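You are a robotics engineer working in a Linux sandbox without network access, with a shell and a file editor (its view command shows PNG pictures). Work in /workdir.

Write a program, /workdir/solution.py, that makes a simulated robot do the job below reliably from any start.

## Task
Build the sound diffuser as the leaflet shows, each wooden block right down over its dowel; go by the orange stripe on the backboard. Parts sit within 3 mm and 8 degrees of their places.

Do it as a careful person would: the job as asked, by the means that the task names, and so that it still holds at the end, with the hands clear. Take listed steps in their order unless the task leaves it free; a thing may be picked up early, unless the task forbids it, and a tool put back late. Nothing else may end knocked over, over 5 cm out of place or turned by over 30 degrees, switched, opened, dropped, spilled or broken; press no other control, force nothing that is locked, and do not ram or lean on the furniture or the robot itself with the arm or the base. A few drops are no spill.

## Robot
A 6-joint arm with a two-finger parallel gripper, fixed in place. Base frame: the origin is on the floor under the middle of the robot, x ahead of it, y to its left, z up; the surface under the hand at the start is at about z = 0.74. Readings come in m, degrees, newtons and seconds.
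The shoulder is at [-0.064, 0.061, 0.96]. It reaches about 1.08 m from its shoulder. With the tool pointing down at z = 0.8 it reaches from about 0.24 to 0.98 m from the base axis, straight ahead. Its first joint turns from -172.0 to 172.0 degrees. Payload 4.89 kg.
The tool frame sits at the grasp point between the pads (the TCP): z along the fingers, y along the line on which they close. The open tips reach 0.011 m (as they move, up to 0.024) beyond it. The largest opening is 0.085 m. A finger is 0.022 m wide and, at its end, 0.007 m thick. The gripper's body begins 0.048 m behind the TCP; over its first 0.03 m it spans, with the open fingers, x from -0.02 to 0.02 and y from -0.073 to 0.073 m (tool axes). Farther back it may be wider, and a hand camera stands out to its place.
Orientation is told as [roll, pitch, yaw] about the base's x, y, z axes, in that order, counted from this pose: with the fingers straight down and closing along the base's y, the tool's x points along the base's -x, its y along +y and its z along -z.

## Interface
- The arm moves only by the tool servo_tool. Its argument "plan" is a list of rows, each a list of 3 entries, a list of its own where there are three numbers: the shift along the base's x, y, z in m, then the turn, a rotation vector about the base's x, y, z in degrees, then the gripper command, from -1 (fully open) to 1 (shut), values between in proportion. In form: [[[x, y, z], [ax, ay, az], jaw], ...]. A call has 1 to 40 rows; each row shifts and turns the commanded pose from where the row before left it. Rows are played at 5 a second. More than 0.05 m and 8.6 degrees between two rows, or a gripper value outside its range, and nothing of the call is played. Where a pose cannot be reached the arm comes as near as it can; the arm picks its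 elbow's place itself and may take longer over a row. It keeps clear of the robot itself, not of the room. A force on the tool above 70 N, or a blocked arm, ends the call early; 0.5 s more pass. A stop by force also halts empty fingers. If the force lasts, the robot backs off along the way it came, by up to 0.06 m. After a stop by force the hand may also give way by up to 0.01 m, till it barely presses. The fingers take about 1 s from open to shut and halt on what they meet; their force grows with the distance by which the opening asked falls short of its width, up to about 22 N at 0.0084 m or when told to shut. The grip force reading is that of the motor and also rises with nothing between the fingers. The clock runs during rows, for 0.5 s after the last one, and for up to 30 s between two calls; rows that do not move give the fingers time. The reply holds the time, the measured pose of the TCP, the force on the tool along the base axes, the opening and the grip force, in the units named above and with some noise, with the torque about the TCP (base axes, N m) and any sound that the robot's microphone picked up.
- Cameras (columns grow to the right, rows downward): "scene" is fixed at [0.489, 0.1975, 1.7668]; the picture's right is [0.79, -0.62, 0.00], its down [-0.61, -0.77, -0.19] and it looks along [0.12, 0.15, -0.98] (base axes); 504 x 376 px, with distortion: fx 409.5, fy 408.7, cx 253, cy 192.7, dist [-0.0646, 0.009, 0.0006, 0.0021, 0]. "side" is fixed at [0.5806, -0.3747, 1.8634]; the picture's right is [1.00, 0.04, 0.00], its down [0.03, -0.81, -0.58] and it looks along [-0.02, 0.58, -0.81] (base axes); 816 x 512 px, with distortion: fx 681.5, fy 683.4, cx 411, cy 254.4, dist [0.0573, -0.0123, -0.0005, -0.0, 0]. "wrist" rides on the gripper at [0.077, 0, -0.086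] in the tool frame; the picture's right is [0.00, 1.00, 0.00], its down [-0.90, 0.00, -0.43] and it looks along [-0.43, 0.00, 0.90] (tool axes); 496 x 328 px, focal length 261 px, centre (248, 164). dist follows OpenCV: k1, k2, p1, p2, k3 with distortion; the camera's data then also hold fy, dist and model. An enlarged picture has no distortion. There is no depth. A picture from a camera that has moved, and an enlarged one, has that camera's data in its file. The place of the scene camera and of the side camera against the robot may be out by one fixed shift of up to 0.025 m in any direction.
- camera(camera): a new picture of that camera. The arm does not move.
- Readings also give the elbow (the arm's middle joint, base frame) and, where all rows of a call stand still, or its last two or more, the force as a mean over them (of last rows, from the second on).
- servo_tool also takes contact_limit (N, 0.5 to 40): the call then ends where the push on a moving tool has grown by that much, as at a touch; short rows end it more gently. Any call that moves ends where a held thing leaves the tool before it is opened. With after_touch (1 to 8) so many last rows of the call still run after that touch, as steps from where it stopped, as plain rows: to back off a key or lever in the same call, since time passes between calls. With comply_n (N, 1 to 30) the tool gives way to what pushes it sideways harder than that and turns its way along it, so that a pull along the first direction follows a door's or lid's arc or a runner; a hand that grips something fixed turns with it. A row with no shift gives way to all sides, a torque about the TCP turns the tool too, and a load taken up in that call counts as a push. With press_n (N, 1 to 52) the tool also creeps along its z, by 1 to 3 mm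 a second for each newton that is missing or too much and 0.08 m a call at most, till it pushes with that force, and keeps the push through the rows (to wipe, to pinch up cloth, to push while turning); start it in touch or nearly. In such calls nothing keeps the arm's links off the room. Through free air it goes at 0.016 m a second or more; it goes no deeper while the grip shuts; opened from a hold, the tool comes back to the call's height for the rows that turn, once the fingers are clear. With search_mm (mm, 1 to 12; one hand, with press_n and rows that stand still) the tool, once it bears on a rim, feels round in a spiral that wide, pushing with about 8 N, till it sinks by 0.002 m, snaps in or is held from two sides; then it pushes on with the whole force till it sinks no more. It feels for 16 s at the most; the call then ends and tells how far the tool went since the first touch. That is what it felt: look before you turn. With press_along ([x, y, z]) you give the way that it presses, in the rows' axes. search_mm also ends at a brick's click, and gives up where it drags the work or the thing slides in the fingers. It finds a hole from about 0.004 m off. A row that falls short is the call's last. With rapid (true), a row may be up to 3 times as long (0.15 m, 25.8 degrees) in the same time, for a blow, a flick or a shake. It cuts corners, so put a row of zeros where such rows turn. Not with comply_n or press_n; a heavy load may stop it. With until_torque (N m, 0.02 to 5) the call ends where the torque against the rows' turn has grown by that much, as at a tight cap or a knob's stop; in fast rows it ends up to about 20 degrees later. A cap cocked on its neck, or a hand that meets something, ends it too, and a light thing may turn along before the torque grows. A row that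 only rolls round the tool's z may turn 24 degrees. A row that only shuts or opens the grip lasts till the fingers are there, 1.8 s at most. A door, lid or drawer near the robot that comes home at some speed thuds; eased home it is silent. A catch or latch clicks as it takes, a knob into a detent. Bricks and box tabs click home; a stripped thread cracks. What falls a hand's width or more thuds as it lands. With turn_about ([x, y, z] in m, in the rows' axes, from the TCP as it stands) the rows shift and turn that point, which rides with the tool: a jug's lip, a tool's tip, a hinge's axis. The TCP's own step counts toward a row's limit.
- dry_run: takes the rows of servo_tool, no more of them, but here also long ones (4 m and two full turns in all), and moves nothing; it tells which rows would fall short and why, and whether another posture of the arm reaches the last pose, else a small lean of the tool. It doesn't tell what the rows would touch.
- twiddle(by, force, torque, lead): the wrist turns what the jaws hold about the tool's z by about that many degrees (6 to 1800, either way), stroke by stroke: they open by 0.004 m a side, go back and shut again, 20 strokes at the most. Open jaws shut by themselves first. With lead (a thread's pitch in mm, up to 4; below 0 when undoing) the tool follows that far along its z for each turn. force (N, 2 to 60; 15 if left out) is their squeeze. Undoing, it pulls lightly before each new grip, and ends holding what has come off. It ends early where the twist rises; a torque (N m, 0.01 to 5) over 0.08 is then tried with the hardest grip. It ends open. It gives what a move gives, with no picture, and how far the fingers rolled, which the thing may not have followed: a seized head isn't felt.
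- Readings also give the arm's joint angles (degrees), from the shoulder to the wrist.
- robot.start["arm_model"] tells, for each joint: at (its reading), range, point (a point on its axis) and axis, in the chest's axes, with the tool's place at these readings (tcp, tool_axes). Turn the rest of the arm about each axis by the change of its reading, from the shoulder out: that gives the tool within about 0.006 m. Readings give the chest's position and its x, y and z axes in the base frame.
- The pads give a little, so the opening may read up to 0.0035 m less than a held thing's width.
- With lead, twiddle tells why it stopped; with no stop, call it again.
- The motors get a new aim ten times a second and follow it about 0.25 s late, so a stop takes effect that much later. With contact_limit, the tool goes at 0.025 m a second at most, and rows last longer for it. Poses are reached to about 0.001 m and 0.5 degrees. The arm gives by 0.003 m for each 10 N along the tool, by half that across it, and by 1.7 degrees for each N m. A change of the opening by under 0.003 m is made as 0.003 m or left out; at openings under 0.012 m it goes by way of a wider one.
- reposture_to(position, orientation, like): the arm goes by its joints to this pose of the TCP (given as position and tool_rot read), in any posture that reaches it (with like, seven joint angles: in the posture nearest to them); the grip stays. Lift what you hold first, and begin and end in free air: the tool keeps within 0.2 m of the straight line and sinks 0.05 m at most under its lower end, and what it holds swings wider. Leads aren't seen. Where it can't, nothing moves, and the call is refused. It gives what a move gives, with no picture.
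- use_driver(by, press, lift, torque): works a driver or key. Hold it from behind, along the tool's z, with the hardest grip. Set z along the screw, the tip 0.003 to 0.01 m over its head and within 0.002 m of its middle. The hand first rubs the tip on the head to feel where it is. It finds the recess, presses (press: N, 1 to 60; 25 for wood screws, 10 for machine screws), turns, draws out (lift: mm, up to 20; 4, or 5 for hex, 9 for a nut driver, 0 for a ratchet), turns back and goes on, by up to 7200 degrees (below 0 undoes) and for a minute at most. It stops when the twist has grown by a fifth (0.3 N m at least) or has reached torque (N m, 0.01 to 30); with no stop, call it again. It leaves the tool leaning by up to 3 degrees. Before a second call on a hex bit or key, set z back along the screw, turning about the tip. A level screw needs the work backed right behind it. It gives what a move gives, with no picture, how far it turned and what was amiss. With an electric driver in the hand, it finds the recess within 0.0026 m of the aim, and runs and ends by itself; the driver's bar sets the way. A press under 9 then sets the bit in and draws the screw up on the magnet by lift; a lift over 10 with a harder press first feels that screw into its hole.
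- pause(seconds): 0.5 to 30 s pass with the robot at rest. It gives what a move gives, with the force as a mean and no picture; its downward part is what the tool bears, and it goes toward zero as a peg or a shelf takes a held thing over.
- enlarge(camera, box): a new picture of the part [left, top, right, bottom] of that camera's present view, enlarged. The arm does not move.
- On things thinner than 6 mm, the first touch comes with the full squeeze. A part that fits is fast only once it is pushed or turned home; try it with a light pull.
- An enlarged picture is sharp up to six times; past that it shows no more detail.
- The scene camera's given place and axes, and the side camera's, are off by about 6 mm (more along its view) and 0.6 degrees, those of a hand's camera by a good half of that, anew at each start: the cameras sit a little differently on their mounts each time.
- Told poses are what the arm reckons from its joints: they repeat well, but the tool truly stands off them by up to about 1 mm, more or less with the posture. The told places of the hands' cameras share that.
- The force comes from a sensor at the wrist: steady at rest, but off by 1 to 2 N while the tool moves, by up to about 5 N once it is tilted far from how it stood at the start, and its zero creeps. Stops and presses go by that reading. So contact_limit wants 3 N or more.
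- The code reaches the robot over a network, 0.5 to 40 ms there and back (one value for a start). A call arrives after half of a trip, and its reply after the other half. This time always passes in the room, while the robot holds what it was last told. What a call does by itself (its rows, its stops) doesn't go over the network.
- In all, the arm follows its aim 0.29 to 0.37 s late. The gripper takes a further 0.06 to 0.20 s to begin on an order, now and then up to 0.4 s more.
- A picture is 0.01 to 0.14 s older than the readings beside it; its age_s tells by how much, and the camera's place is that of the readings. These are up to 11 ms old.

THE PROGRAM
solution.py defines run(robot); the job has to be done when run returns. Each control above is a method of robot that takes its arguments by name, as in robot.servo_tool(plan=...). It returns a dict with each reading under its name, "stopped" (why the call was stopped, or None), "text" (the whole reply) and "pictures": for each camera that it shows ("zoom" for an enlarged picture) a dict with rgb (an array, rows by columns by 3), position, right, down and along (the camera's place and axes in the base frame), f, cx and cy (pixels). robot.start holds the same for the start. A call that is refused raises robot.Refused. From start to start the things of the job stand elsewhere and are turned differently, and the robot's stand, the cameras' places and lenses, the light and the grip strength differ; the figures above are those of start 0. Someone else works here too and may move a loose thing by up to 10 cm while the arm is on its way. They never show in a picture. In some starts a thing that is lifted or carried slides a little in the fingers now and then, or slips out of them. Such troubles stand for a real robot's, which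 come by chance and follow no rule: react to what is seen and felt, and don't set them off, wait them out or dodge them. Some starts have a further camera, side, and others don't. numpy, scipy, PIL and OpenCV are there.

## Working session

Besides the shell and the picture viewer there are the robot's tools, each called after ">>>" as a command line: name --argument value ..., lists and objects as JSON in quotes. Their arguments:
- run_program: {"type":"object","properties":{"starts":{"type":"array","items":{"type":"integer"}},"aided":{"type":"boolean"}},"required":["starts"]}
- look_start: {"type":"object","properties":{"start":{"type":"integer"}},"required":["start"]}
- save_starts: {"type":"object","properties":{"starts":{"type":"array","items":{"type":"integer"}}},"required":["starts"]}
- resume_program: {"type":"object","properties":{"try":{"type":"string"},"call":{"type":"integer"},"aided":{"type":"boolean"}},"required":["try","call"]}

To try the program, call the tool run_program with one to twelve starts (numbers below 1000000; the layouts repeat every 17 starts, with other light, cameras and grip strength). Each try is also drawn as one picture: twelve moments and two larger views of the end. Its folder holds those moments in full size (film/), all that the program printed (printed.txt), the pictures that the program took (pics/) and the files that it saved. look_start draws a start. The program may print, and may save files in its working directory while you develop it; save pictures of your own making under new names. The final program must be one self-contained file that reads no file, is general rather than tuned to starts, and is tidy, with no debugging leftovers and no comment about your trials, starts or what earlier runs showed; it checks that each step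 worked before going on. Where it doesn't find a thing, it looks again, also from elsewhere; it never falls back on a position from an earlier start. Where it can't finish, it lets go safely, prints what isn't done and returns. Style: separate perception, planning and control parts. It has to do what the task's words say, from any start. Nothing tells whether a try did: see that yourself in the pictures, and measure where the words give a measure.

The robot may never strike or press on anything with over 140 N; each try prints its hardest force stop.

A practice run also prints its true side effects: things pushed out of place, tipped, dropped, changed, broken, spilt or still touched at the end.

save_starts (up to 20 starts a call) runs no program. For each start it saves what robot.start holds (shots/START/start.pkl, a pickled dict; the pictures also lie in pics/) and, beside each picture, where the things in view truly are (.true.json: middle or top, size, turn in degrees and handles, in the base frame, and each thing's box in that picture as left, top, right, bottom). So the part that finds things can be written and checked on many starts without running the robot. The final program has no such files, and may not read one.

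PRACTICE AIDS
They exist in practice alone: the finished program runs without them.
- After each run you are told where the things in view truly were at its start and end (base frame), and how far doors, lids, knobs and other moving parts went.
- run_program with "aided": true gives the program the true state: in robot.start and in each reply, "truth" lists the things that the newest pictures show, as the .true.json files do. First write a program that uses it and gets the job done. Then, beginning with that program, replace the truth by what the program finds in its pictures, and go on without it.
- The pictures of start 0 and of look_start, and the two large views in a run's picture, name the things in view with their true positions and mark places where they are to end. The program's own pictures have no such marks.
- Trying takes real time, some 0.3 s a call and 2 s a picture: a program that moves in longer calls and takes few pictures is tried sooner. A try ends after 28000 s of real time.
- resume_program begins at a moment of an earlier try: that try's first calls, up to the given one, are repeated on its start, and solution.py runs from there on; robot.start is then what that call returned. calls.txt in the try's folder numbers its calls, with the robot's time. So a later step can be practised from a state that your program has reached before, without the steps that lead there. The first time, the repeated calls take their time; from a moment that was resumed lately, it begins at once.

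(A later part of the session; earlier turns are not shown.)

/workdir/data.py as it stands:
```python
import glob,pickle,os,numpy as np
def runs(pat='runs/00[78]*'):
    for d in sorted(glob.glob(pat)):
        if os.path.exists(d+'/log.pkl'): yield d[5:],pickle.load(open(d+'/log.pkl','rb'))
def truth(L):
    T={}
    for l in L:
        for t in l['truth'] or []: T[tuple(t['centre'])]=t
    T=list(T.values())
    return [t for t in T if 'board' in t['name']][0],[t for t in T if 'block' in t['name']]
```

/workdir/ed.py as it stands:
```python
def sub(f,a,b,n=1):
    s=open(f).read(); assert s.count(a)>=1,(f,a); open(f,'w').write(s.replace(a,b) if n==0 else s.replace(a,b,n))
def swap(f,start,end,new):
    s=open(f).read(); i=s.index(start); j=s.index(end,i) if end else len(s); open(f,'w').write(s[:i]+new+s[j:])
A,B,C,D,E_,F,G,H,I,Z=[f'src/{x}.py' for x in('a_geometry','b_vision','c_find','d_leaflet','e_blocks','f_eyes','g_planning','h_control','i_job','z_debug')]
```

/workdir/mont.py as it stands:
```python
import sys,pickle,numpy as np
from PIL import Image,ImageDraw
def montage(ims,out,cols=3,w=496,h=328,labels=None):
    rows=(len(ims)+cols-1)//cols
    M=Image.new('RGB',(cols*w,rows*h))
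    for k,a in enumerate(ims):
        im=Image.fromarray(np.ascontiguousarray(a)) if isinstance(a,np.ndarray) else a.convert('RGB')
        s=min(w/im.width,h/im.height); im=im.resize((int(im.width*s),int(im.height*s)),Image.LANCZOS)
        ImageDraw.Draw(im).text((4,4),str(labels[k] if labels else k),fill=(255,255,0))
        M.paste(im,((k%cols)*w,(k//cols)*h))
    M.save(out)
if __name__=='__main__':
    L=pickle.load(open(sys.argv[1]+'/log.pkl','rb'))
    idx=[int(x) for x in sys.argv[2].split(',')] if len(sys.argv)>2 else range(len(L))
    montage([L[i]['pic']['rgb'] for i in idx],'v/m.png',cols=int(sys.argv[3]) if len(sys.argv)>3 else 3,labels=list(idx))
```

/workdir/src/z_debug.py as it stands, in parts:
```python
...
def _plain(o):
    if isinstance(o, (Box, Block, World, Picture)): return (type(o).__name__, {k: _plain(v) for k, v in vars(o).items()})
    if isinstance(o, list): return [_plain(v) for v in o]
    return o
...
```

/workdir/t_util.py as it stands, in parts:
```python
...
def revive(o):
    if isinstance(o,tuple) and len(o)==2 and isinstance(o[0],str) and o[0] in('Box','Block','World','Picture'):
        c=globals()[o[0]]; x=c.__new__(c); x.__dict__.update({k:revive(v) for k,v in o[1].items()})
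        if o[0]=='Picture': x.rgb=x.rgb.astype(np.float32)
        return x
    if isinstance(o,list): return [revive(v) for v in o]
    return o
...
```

>>> run_program --starts '[41,49,56,58,60,61,76,17]' --aided true

```text
start 41: the program ran to its end; ended at 95 s after 49 calls; force stops 0; side effects: none; picture: runs/019_start41/film.png
truly, at the start (base frame, m): diffuser backboard middle [0.693, 0.482, 0.766], turned -45.0 degrees; diffuser block middle [0.51, 0.516, 0.763], turned 114.0 degrees; diffuser block middle [0.814, 0.314, 0.763], turned 15.0 degrees; diffuser block middle [0.834, 0.221, 0.763], turned -147.0 degrees; diffuser block middle [0.452, 0.644, 0.776], turned -127.0 degrees; diffuser block middle [0.488, 0.601, 0.763], turned -47.0 degrees; diffuser block middle [0.705, 0.212, 0.759], turned 66.0 degrees; diffuser block middle [0.597, 0.607, 0.776], turned -4.0 degrees; diffuser block middle [0.892, 0.343, 0.776], turned 130.0 degrees; diffuser block middle [0.92, 0.247, 0.788], turned 172.0 degrees; diffuser block middle [0.512, 0.718, 0.788], turned 114.0 degrees; diffuser block middle [0.539, 0.649, 0.788], turned -47.0 degrees; diffuser block middle [0.821, 0.423, 0.788], turned 133.0 degrees; diffuser block middle [0.925, 0.391, 0.801], turned -43.0 degrees; diffuser block middle [0.972, 0.307, 0.801], turned -138.0 degrees; diffuser block middle [0.547, 0.768, 0.801], turned -43.0 degrees
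truly, at the end (base frame, m): diffuser backboard middle [0.693, 0.482, 0.766], turned -45.0 degrees; diffuser block middle [0.51, 0.516, 0.763], turned 114.0 degrees; diffuser block middle [0.814, 0.314, 0.763], turned 15.0 degrees; diffuser block middle [0.834, 0.221, 0.763], turned -147.0 degrees; diffuser block middle [0.452, 0.644, 0.776], turned -127.0 degrees; diffuser block middle [0.488, 0.601, 0.763], turned -47.0 degrees; diffuser block middle [0.705, 0.212, 0.759], turned 66.0 degrees; diffuser block middle [0.597, 0.607, 0.776], turned -4.0 degrees; diffuser block middle [0.892, 0.343, 0.776], turned 130.0 degrees; diffuser block middle [0.92, 0.247, 0.788], turned 172.0 degrees; diffuser block middle [0.512, 0.718, 0.788], turned 114.0 degrees; diffuser block middle [0.539, 0.649, 0.788], turned -47.0 degrees; diffuser block middle [0.821, 0.423, 0.788], turned 133.0 degrees; diffuser block middle [0.925, 0.391, 0.801], turned -43.0 degrees; diffuser block middle [0.972, 0.307, 0.801], turned -138.0 degrees; diffuser block middle [0.547, 0.768, 0.801], turned -43.0 degrees
Stopping: PicklingError("Can't pickle <class '<run_path>.Block'>: import of module '<run_path>' failed").
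Not done: these blocks aren't on their dowels: 4 cream, 4 orange, 4 teal, 4 brown.

start 49: the program crashed; ended at 942 s after 441 calls; force stops 0; side effects: df block8 is still touched; picture: runs/019_start49/film.png
truly, at the start (base frame, m): diffuser backboard middle [0.623, 0.552, 0.766], turned -45.0 degrees; diffuser block middle [0.413, 0.617, 0.763], turned 44.0 degrees; diffuser block middle [0.727, 0.334, 0.763], turned -43.0 degrees; diffuser block middle [0.752, 0.266, 0.763], turned -143.0 degrees; diffuser block middle [0.349, 0.711, 0.776], turned -42.0 degrees; diffuser block middle [0.414, 0.694, 0.763], turned 33.0 degrees; diffuser block middle [0.68, 0.381, 0.776], turned -163.0 degrees; diffuser block middle [0.502, 0.651, 0.776], turned 41.0 degrees; diffuser block middle [0.781, 0.373, 0.776], turned -114.0 degrees; diffuser block middle [0.846, 0.342, 0.788], turned -54.0 degrees; diffuser block middle [0.409, 0.8, 0.788], turned 171.0 degrees; diffuser block middle [0.468, 0.72, 0.788], turned -47.0 degrees; diffuser block middle [0.735, 0.453, 0.788], turned -47.0 degrees; diffuser block middle [0.84, 0.441, 0.801], turned 22.0 degrees; diffuser block middle [0.909, 0.406, 0.801], turned -46.0 degrees; diffuser block middle [0.501, 0.838, 0.801], turned 48.0 degrees
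truly, at the end (base frame, m): diffuser backboard middle [0.623, 0.552, 0.766], turned -45.0 degrees; diffuser block middle [0.392, 0.643, 0.772], turned -112.0 degrees; diffuser block middle [0.727, 0.334, 0.763], turned -43.0 degrees; diffuser block middle [0.682, 0.584, 0.781], turned 135.0 degrees; diffuser block middle [0.349, 0.711, 0.776], turned -42.0 degrees; diffuser block middle [0.598, 0.611, 0.781], turned 45.0 degrees; diffuser block middle [0.68, 0.381, 0.776], turned -163.0 degrees; diffuser block middle [0.498, 0.654, 0.776], turned 40.0 degrees; diffuser block middle [0.781, 0.373, 0.776], turned -114.0 degrees; diffuser block middle [0.846, 0.342, 0.788], turned -54.0 degrees; diffuser block middle [0.409, 0.8, 0.788], turned 171.0 degrees; diffuser block middle [0.468, 0.72, 0.788], turned -47.0 degrees; diffuser block middle [0.735, 0.453, 0.788], turned -47.0 degrees; diffuser block middle [0.84, 0.441, 0.801], turned 22.0 degrees; diffuser block middle [0.909, 0.406, 0.801], turned -46.0 degrees; diffuser block middle [0.501, 0.838, 0.801], turned 48.0 degrees
Looking again, since dropped on purpose.
Looking again, since dropped on purpose.
Looking again, since dropped on purpose.
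Looking again, since dropped on purpose.
Looking again, since dropped on purpose.
Looking again, since dropped on purpose.
Looking again, since the arm didn't get where it should.
Looking again, since the arm didn't get where it should.
Stopping: PicklingError("Can't pickle <class '<run_path>.Block'>: import of module '<run_path>' failed").
Traceback (most recent call last):
  File "solution.py", line 2329, in run
    try: _run(_Spy(robot))
         ~~~~^^^^^^^^^^^^^
  File "solution.py", line 2253, in run
    job.withdraw()
    ~~~~~~~~~~~~^^
  File "solution.py", line 2223, in withdraw
    self.deliver(due=None)
    ~~~~~~~~~~~~^^^^^^^^^^
  File "solution.py", line 2079, in deliver
    self.set_down(placement)
    ~~~~~~~~~~~~~^^^^^^^^^^^
  File "solution.py", line 2094, in set_down
    raise Setback("the block met something on its way down")
          ~~~~~~~^^^^^^^^^^^^^^^^^^^^^^^^^^^^^^^^^^^^^^^^^^^
  File "solution.py", line 2325, in _s
    def _s(s, text): _sinit(s, text); _p("SETBACK", text); _dump("setback", _RECENT)
                                                           ~~~~~^^^^^^^^^^^^^^^^^^^^
  File "solution.py", line 2274, in _dump
    pickle.dump(dict(pics=plain([_strip(p) for p in pics]), world=plain(j.world), tool=j.hand.pose, truth=_J.get("all"), start=_J["start"]), open(f"d{_N['dump']:02d}_{tag}.pkl", "wb"))
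    ~~~~~~~~~~~^^^^^^^^^^^^^^^^^^^^^^^^^^^^^^^^^^^^^^^^^^^^^^^^^^^^^^^^^^^^^^^^^^^^^^^^^^^^^^^^^^^^^^^^^^^^^^^^^^^^^^^^^^^^^^^^^^^^^^^^^^^^^^^^^^^^^^^^^^^^^^^^^^^^^^^^^^^^^^^^^^^^^^^^^
_pickle.PicklingError: Can't pickle <class '<run_path>.Block'>: import of module '<run_path>' failed

start 56: the program ran to its end; ended at 1432 s after 744 calls; force stops 0; side effects: none; picture: runs/019_start56/film.png
truly, at the start (base frame, m): diffuser backboard middle [0.597, 0.456, 0.766], turned -135.0 degrees; diffuser block middle [0.404, 0.482, 0.763], turned -155.0 degrees; diffuser block middle [0.701, 0.211, 0.763], turned -132.0 degrees; diffuser block middle [0.681, 0.14, 0.759], turned 145.0 degrees; diffuser block middle [0.314, 0.605, 0.776], turned -42.0 degrees; diffuser block middle [0.31, 0.514, 0.76], turned 164.0 degrees; diffuser block middle [0.648, 0.251, 0.776], turned 167.0 degrees; diffuser block middle [0.468, 0.545, 0.776], turned -93.0 degrees; diffuser block middle [0.724, 0.268, 0.776], turned -51.0 degrees; diffuser block middle [0.823, 0.224, 0.788], turned -8.0 degrees; diffuser block middle [0.377, 0.669, 0.788], turned -51.0 degrees; diffuser block middle [0.433, 0.614, 0.788], turned -47.0 degrees; diffuser block middle [0.727, 0.35, 0.788], turned 121.0 degrees; diffuser block middle [0.819, 0.355, 0.801], turned -43.0 degrees; diffuser block middle [0.874, 0.3, 0.801], turned -46.0 degrees; diffuser block middle [0.454, 0.74, 0.801], turned 91.0 degrees
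truly, at the end (base frame, m): diffuser backboard middle [0.597, 0.456, 0.766], turned -135.0 degrees; diffuser block middle [0.656, 0.482, 0.781], turned -45.0 degrees; diffuser block middle [0.628, 0.397, 0.781], turned -45.0 degrees; diffuser block middle [0.516, 0.453, 0.781], turned -45.0 degrees; diffuser block middle [0.572, 0.454, 0.794], turned -45.0 degrees; diffuser block middle [0.572, 0.51, 0.781], turned 135.0 degrees; diffuser block middle [0.601, 0.538, 0.794], turned 45.0 degrees; diffuser block middle [0.6, 0.369, 0.794], turned -135.0 degrees; diffuser block middle [0.629, 0.454, 0.794], turned -135.0 degrees; diffuser block middle [0.685, 0.454, 0.806], turned -135.0 degrees; diffuser block middle [0.544, 0.482, 0.806], turned -45.0 degrees; diffuser block middle [0.6, 0.482, 0.806], turned -135.0 degrees; diffuser block middle [0.572, 0.397, 0.806], turned 45.0 degrees; diffuser block middle [0.544, 0.425, 0.819], turned -45.0 degrees; diffuser block middle [0.657, 0.425, 0.819], turned 135.0 degrees; diffuser block middle [0.629, 0.51, 0.819], turned 45.0 degrees
Looking again, since dropped on purpose.
Looking again, since dropped on purpose.
Looking again, since dropped on purpose.
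Looking again, since dropped on purpose.
Looking again, since dropped on purpose.
Looking again, since dropped on purpose.
Looking again, since the block has left the fingers.
Looking again, since the block has left the fingers.
Done: all blocks are down on their dowels as the leaflet shows.

start 58: the program ran to its end; ended at 95 s after 49 calls; force stops 0; side effects: none; picture: runs/019_start58/film.png
truly, at the start (base frame, m): diffuser backboard middle [0.693, 0.482, 0.766], turned -45.0 degrees; diffuser block middle [0.51, 0.516, 0.763], turned 114.0 degrees; diffuser block middle [0.814, 0.314, 0.763], turned 15.0 degrees; diffuser block middle [0.834, 0.221, 0.763], turned -147.0 degrees; diffuser block middle [0.452, 0.644, 0.776], turned -127.0 degrees; diffuser block middle [0.488, 0.601, 0.763], turned -47.0 degrees; diffuser block middle [0.705, 0.212, 0.759], turned 66.0 degrees; diffuser block middle [0.597, 0.607, 0.776], turned -4.0 degrees; diffuser block middle [0.892, 0.343, 0.776], turned 130.0 degrees; diffuser block middle [0.92, 0.247, 0.788], turned 172.0 degrees; diffuser block middle [0.512, 0.718, 0.788], turned 114.0 degrees; diffuser block middle [0.539, 0.649, 0.788], turned -47.0 degrees; diffuser block middle [0.821, 0.423, 0.788], turned 133.0 degrees; diffuser block middle [0.925, 0.391, 0.801], turned -43.0 degrees; diffuser block middle [0.972, 0.307, 0.801], turned -138.0 degrees; diffuser block middle [0.547, 0.768, 0.801], turned -43.0 degrees
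truly, at the end (base frame, m): diffuser backboard middle [0.693, 0.482, 0.766], turned -45.0 degrees; diffuser block middle [0.51, 0.516, 0.763], turned 114.0 degrees; diffuser block middle [0.814, 0.314, 0.763], turned 15.0 degrees; diffuser block middle [0.834, 0.221, 0.763], turned -147.0 degrees; diffuser block middle [0.452, 0.644, 0.776], turned -127.0 degrees; diffuser block middle [0.488, 0.601, 0.763], turned -47.0 degrees; diffuser block middle [0.705, 0.212, 0.759], turned 66.0 degrees; diffuser block middle [0.597, 0.607, 0.776], turned -4.0 degrees; diffuser block middle [0.892, 0.343, 0.776], turned 130.0 degrees; diffuser block middle [0.92, 0.247, 0.788], turned 172.0 degrees; diffuser block middle [0.512, 0.718, 0.788], turned 114.0 degrees; diffuser block middle [0.539, 0.649, 0.788], turned -47.0 degrees; diffuser block middle [0.821, 0.423, 0.788], turned 133.0 degrees; diffuser block middle [0.925, 0.391, 0.801], turned -43.0 degrees; diffuser block middle [0.972, 0.307, 0.801], turned -138.0 degrees; diffuser block middle [0.547, 0.768, 0.801], turned -43.0 degrees
Stopping: PicklingError("Can't pickle <class '<run_path>.Block'>: import of module '<run_path>' failed").
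Not done: these blocks aren't on their dowels: 4 cream, 4 orange, 4 teal, 4 brown.

start 60: the program ran to its end; ended at 100 s after 49 calls; force stops 0; side effects: none; picture: runs/019_start60/film.png
truly, at the start (base frame, m): diffuser backboard middle [0.658, 0.446, 0.766], turned -45.0 degrees; diffuser block middle [0.457, 0.484, 0.763], turned -29.0 degrees; diffuser block middle [0.719, 0.203, 0.763], turned -79.0 degrees; diffuser block middle [0.784, 0.154, 0.763], turned -105.0 degrees; diffuser block middle [0.384, 0.605, 0.776], turned -42.0 degrees; diffuser block middle [0.416, 0.526, 0.763], turned 132.0 degrees; diffuser block middle [0.741, 0.27, 0.776], turned 133.0 degrees; diffuser block middle [0.598, 0.601, 0.776], turned -2.0 degrees; diffuser block middle [0.861, 0.3, 0.776], turned 122.0 degrees; diffuser block middle [0.881, 0.237, 0.788], turned -54.0 degrees; diffuser block middle [0.478, 0.674, 0.788], turned 110.0 degrees; diffuser block middle [0.503, 0.614, 0.788], turned -47.0 degrees; diffuser block middle [0.806, 0.357, 0.788], turned -70.0 degrees; diffuser block middle [0.889, 0.355, 0.801], turned -43.0 degrees; diffuser block middle [0.945, 0.3, 0.801], turned -46.0 degrees; diffuser block middle [0.512, 0.733, 0.801], turned -43.0 degrees
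truly, at the end (base frame, m): diffuser backboard middle [0.658, 0.446, 0.766], turned -45.0 degrees; diffuser block middle [0.457, 0.484, 0.763], turned -29.0 degrees; diffuser block middle [0.719, 0.203, 0.763], turned -79.0 degrees; diffuser block middle [0.784, 0.154, 0.763], turned -105.0 degrees; diffuser block middle [0.384, 0.605, 0.776], turned -42.0 degrees; diffuser block middle [0.416, 0.526, 0.763], turned 132.0 degrees; diffuser block middle [0.741, 0.27, 0.776], turned 133.0 degrees; diffuser block middle [0.598, 0.601, 0.776], turned -2.0 degrees; diffuser block middle [0.861, 0.3, 0.776], turned 122.0 degrees; diffuser block middle [0.881, 0.237, 0.788], turned -54.0 degrees; diffuser block middle [0.478, 0.674, 0.788], turned 110.0 degrees; diffuser block middle [0.503, 0.614, 0.788], turned -47.0 degrees; diffuser block middle [0.806, 0.357, 0.788], turned -70.0 degrees; diffuser block middle [0.889, 0.355, 0.801], turned -43.0 degrees; diffuser block middle [0.945, 0.3, 0.801], turned -46.0 degrees; diffuser block middle [0.512, 0.733, 0.801], turned -43.0 degrees
Stopping: PicklingError("Can't pickle <class '<run_path>.Block'>: import of module '<run_path>' failed").
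Not done: these blocks aren't on their dowels: 4 cream, 4 orange, 4 teal, 4 brown.

start 61: the program ran to its end; ended at 111 s after 54 calls; force stops 0; side effects: none; picture: runs/019_start61/film.png
truly, at the start (base frame, m): diffuser backboard middle [0.623, 0.411, 0.766], turned -45.0 degrees; diffuser block middle [0.459, 0.46, 0.763], turned -49.0 degrees; diffuser block middle [0.727, 0.193, 0.763], turned -43.0 degrees; diffuser block middle [0.753, 0.14, 0.763], turned -123.0 degrees; diffuser block middle [0.366, 0.581, 0.776], turned -32.0 degrees; diffuser block middle [0.404, 0.515, 0.763], turned -38.0 degrees; diffuser block middle [0.674, 0.234, 0.776], turned 142.0 degrees; diffuser block middle [0.541, 0.555, 0.776], turned -132.0 degrees; diffuser block middle [0.779, 0.251, 0.776], turned -126.0 degrees; diffuser block middle [0.829, 0.181, 0.788], turned -140.0 degrees; diffuser block middle [0.431, 0.663, 0.788], turned -42.0 degrees; diffuser block middle [0.492, 0.594, 0.788], turned 16.0 degrees; diffuser block middle [0.712, 0.312, 0.788], turned -91.0 degrees; diffuser block middle [0.834, 0.303, 0.801], turned -139.0 degrees; diffuser block middle [0.885, 0.249, 0.801], turned -33.0 degrees; diffuser block middle [0.492, 0.689, 0.801], turned 107.0 degrees
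truly, at the end (base frame, m): diffuser backboard middle [0.623, 0.411, 0.766], turned -45.0 degrees; diffuser block middle [0.459, 0.46, 0.763], turned -49.0 degrees; diffuser block middle [0.727, 0.193, 0.763], turned -43.0 degrees; diffuser block middle [0.753, 0.14, 0.763], turned -123.0 degrees; diffuser block middle [0.366, 0.581, 0.776], turned -32.0 degrees; diffuser block middle [0.404, 0.515, 0.763], turned -38.0 degrees; diffuser block middle [0.674, 0.234, 0.776], turned 142.0 degrees; diffuser block middle [0.541, 0.555, 0.776], turned -132.0 degrees; diffuser block middle [0.779, 0.251, 0.776], turned -126.0 degrees; diffuser block middle [0.829, 0.181, 0.788], turned -140.0 degrees; diffuser block middle [0.431, 0.663, 0.788], turned -42.0 degrees; diffuser block middle [0.492, 0.594, 0.788], turned 16.0 degrees; diffuser block middle [0.712, 0.312, 0.788], turned -91.0 degrees; diffuser block middle [0.834, 0.303, 0.801], turned -139.0 degrees; diffuser block middle [0.885, 0.249, 0.801], turned -33.0 degrees; diffuser block middle [0.492, 0.689, 0.801], turned 107.0 degrees
Stopping: PicklingError("Can't pickle <class '<run_path>.Block'>: import of module '<run_path>' failed").
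Not done: these blocks aren't on their dowels: 4 cream, 4 orange, 4 teal, 4 brown.

start 76: the program ran to its end; ended at 1488 s after 786 calls; force stops 0; side effects: none; picture: runs/019_start76/film.png
truly, at the start (base frame, m): diffuser backboard middle [0.588, 0.517, 0.766], turned -45.0 degrees; diffuser block middle [0.447, 0.566, 0.763], turned -27.0 degrees; diffuser block middle [0.651, 0.279, 0.763], turned 52.0 degrees; diffuser block middle [0.772, 0.242, 0.763], turned -11.0 degrees; diffuser block middle [0.294, 0.641, 0.776], turned 23.0 degrees; diffuser block middle [0.341, 0.587, 0.763], turned -138.0 degrees; diffuser block middle [0.597, 0.325, 0.776], turned 36.0 degrees; diffuser block middle [0.499, 0.624, 0.776], turned 40.0 degrees; diffuser block middle [0.755, 0.362, 0.776], turned -49.0 degrees; diffuser block middle [0.827, 0.291, 0.788], turned 153.0 degrees; diffuser block middle [0.406, 0.748, 0.788], turned 154.0 degrees; diffuser block middle [0.409, 0.647, 0.788], turned -18.0 degrees; diffuser block middle [0.701, 0.407, 0.788], turned 40.0 degrees; diffuser block middle [0.819, 0.426, 0.801], turned -43.0 degrees; diffuser block middle [0.874, 0.371, 0.801], turned -46.0 degrees; diffuser block middle [0.461, 0.798, 0.801], turned 99.0 degrees
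truly, at the end (base frame, m): diffuser backboard middle [0.588, 0.517, 0.766], turned -45.0 degrees; diffuser block middle [0.591, 0.435, 0.781], turned -135.0 degrees; diffuser block middle [0.562, 0.576, 0.781], turned -45.0 degrees; diffuser block middle [0.647, 0.548, 0.781], turned -45.0 degrees; diffuser block middle [0.675, 0.52, 0.794], turned -45.0 degrees; diffuser block middle [0.535, 0.491, 0.781], turned -135.0 degrees; diffuser block middle [0.591, 0.548, 0.794], turned -45.0 degrees; diffuser block middle [0.59, 0.492, 0.794], turned -46.0 degrees; diffuser block middle [0.506, 0.519, 0.794], turned 135.0 degrees; diffuser block middle [0.562, 0.52, 0.806], turned 135.0 degrees; diffuser block middle [0.562, 0.463, 0.806], turned -135.0 degrees; diffuser block middle [0.591, 0.604, 0.806], turned -45.0 degrees; diffuser block middle [0.648, 0.491, 0.806], turned 45.0 degrees; diffuser block middle [0.618, 0.52, 0.819], turned -135.0 degrees; diffuser block middle [0.534, 0.548, 0.819], turned 135.0 degrees; diffuser block middle [0.619, 0.463, 0.819], turned 135.0 degrees
Looking again, since dropped on purpose.
Looking again, since dropped on purpose.
Looking again, since dropped on purpose.
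Looking again, since dropped on purpose.
Looking again, since dropped on purpose.
Looking again, since dropped on purpose.
Looking again, since the block has left the fingers.
Done: all blocks are down on their dowels as the leaflet shows.

start 17: the program ran to its end; ended at 1582 s after 827 calls; force stops 0; side effects: none; picture: runs/019_start17/film.png
truly, at the start (base frame, m): diffuser backboard middle [0.621, 0.413, 0.766], turned -44.0 degrees; diffuser block middle [0.458, 0.437, 0.763], turned 134.0 degrees; diffuser block middle [0.719, 0.16, 0.763], turned -34.0 degrees; diffuser block middle [0.783, 0.141, 0.763], turned -43.0 degrees; diffuser block middle [0.358, 0.563, 0.776], turned 61.0 degrees; diffuser block middle [0.368, 0.459, 0.761], turned -179.0 degrees; diffuser block middle [0.649, 0.216, 0.776], turned 84.0 degrees; diffuser block middle [0.557, 0.575, 0.776], turned -83.0 degrees; diffuser block middle [0.746, 0.224, 0.776], turned 128.0 degrees; diffuser block middle [0.848, 0.232, 0.788], turned 94.0 degrees; diffuser block middle [0.422, 0.63, 0.788], turned 43.0 degrees; diffuser block middle [0.465, 0.579, 0.788], turned -46.0 degrees; diffuser block middle [0.735, 0.314, 0.788], turned -46.0 degrees; diffuser block middle [0.853, 0.324, 0.801], turned -42.0 degrees; diffuser block middle [0.895, 0.279, 0.801], turned -33.0 degrees; diffuser block middle [0.472, 0.697, 0.801], turned -42.0 degrees
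truly, at the end (base frame, m): diffuser backboard middle [0.622, 0.413, 0.766], turned -44.0 degrees; diffuser block middle [0.681, 0.445, 0.781], turned 46.0 degrees; diffuser block middle [0.568, 0.386, 0.781], turned -45.0 degrees; diffuser block middle [0.596, 0.472, 0.781], turned -134.0 degrees; diffuser block middle [0.625, 0.388, 0.794], turned 46.0 degrees; diffuser block middle [0.625, 0.331, 0.781], turned 136.0 degrees; diffuser block middle [0.624, 0.444, 0.794], turned 46.0 degrees; diffuser block middle [0.709, 0.417, 0.794], turned -45.0 degrees; diffuser block middle [0.539, 0.416, 0.794], turned 136.0 degrees; diffuser block middle [0.597, 0.359, 0.806], turned -134.0 degrees; diffuser block middle [0.624, 0.501, 0.806], turned 46.0 degrees; diffuser block middle [0.597, 0.415, 0.806], turned -44.0 degrees; diffuser block middle [0.681, 0.388, 0.806], turned -135.0 degrees; diffuser block middle [0.652, 0.416, 0.819], turned -134.0 degrees; diffuser block middle [0.567, 0.443, 0.819], turned -135.0 degrees; diffuser block middle [0.653, 0.472, 0.819], turned -44.0 degrees
Looking again, since dropped on purpose.
Looking again, since dropped on purpose.
Looking again, since dropped on purpose.
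Looking again, since dropped on purpose.
Looking again, since dropped on purpose.
Looking again, since dropped on purpose.
Looking again, since a block isn't where it was.
Done: all blocks are down on their dowels as the leaflet shows.
```

```bash
cd /workdir
python3 - <<'E'
from ed import *
sub(Z,'for k, v in vars(o).items()})','for k, v in vars(o).items() if k != "suspects"})')
sub('t_util.py',"        if o[0]=='Picture': x.rgb","        if o[0]=='World': x.suspects=[]\n        if o[0]=='Picture': x.rgb")
E
grep -v "seed\|lineup\|seated\|board m\|hole\|^ \|Traceback" runs/019_start49/dbg.txt | awk -F'[][]' '$2>=300' | cut -c1-210 | grep -v "    \(brown\|teal\|orange\)" | tail -50; grep -h "grip" runs/019*/dbg.txt | awk '{print $NF}' | sort -n | sed -n '1,3p;$p'
```

```text
[306] held m0.97 [ 2.65  0.12 18.04] [ -0.01 -36.37   0.07] change [-0.51 -0.12  0.2 ]
[309] held m0.97 [ 2.91  0.15 17.84] [  0.01 -36.77   0.07] change [ 0.26  0.04 -0.2 ]
[312] held m0.97 [ 2.67  0.16 17.62] [  0.   -37.73   0.08] change [-0.24  0.01 -0.23]
[315] held m0.94 [ 2.46  0.19 18.3 ] [ -0.01 -34.53   0.07] change [-0.21  0.02  0.69]
[316] held m0.93 [ 2.56  0.2  18.03] [  0.   -34.92   0.05] change [ 0.1   0.01 -0.28]
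[316] FORCED DROP cream 24 31
[317] SETBACK dropped on purpose
[317] dump 10 setback
[339] survey: missing [0, 0, 0, 0] mat [326. 698.  11.] 45 cpu75
[339]     cream [567.52 551.48 788.71] tilt90 err[0.52 0.48 0.71] tilt90
[339] dump 11 survey
[339] PLAN cream [567.52 551.48 788.71] tilt90 pitch75 open0.056 cost69.7 cpu76
[344] block m0.93 change [ 0.01 -0.   -0.18] [-0.07  0.21  0.18]
[346] grip 0.0384
[348] held m0.90 [ 1.76 -0.47 24.14] [ -0.11 -74.18   0.09] change [-0.63 -0.14  0.58]
[348] FORCED DROP cream 23 31
[349] SETBACK dropped on purpose
[349] dump 12 setback
[371] survey: missing [0, 0, 0, 0] mat [326. 698.  11.] 45 cpu81
[371]     cream [455.09 549.31 764.08] tilt180 err[1.09 0.31 1.08] tilt180
[371] dump 13 survey
[371] PLAN cream [455.09 549.31 764.08] tilt180 pitch127 open0.056 cost78.1 cpu90
[376] block m0.66 change [-0.37 -0.78 -0.07] [-0.16 -0.14  0.02]
[378] grip 0.0384
[380] held m0.86 [ 4.96  0.18 15.46] [   0.04 -129.29   -0.04] change [-0.12  0.33 -1.71]
[383] held m0.94 [ 5.01  0.03 15.73] [  -0.01 -130.65   -0.04] change [ 0.05 -0.15  0.27]
[386] STOPPED stopped in row 10: contact [0.4162, 0.613, 0.78] [1.0, -0.9, 0.5] [0.02, 0.08, -0.01] 0.0384
[387] held m0.95 [ 4.78  0.02 15.51] [  -0.01 -129.98   -0.03] change [-0.23 -0.01 -0.22]
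[389] PLAN cream [422.81 600.94 771.38] tilt89 pitch38 open0.056 cost8.4 cpu96
[394] block m0.89 change [ 0.9  -1.3  -1.02] [0.85 0.5  0.11]
[396] grip 0.0384
[398] held m0.95 [ 1.44 -0.09 18.19] [ -0.01 -35.98  -0.03] change [ 0.62  0.25 -0.84]
[401] held m0.96 [ 2.49  0.17 17.58] [  0.01 -36.9    0.05] change [ 1.05  0.26 -0.61]
[403] held m0.97 [ 2.4  -0.07 16.96] [ -0.   -37.77  -0.02] change [-0.08 -0.24 -0.62]
[406] held m0.95 [ 2.15  0.18 17.1 ] [  0.03 -38.4   -0.01] change [-0.25  0.25  0.13]
[407] residual [ 1.73 -0.68  5.36] [-0.11 -0.76 -0.37] {}
[407] SETBACK the arm didn't get where it should
[407] dump 14 setback
[408] residual [-2.5   1.2  -5.17] [-0.21  1.    0.04] {}
[408] SETBACK the arm didn't get where it should
[408] dump 15 setback
[429] survey: missing [0, 1, 0, 0] mat [326. 694.  11.] 45 cpu107
[430] held m0.46 [-4.17  0.16 15.96] [  0.03 -32.56  -0.01] change [-6.32 -0.02 -1.14]
[433] held m0.42 [10.4  -0.07 19.77] [ -0.   -34.07  -0.03] change [14.57 -0.24  3.82]
[435] held m0.63 [25.95 -0.25 28.08] [ -0.06 -16.93  -0.02] change [15.55 -0.18  8.31]
[438] held m0.56 [24.4  -0.4  28.27] [-0.07 -9.96 -0.08] change [-1.56 -0.15  0.2 ]
[440] STOPPED stopped in row 5: contact [0.4022, 0.6658, 0.8026] [0.0, -0.6, 0.2] [0.1, -0.02, 0.03] 0.0388
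[441] held m0.65 [24.18 -0.41 32.34] [-0.03 -9.19 -0.08] change [-0.22 -0.01  4.07]
[441] SETBACK the block met something on its way down
[441] END cpu108
0.0384
0.0384
0.0384
0.0387
```

```bash
cd /workdir; ls; wc -l src/*
```

```text
__pycache__
base.py
build.sh
cal.pkl
data.py
ed.py
lib.py
mont.py
pics
runs
shots
solution.py
src
start0
summ.py
t1.py
t10.py
t11.py
t12.py
t13.py
t2.py
t3.py
t4.py
t5.py
t6.py
t7.py
t8.py
t9.py
t_24.py
t_casts.py
t_g17.py
t_one.py
t_resurvey.py
t_spot2.py
t_stock.py
t_util.py
v
   306 src/a_geometry.py
   359 src/b_vision.py
   142 src/c_find.py
    72 src/d_leaflet.py
   226 src/e_blocks.py
   183 src/f_eyes.py
   506 src/g_planning.py
    86 src/h_control.py
   374 src/i_job.py
    76 src/z_debug.py
    14 src/z_drop.py
  2344 total
```

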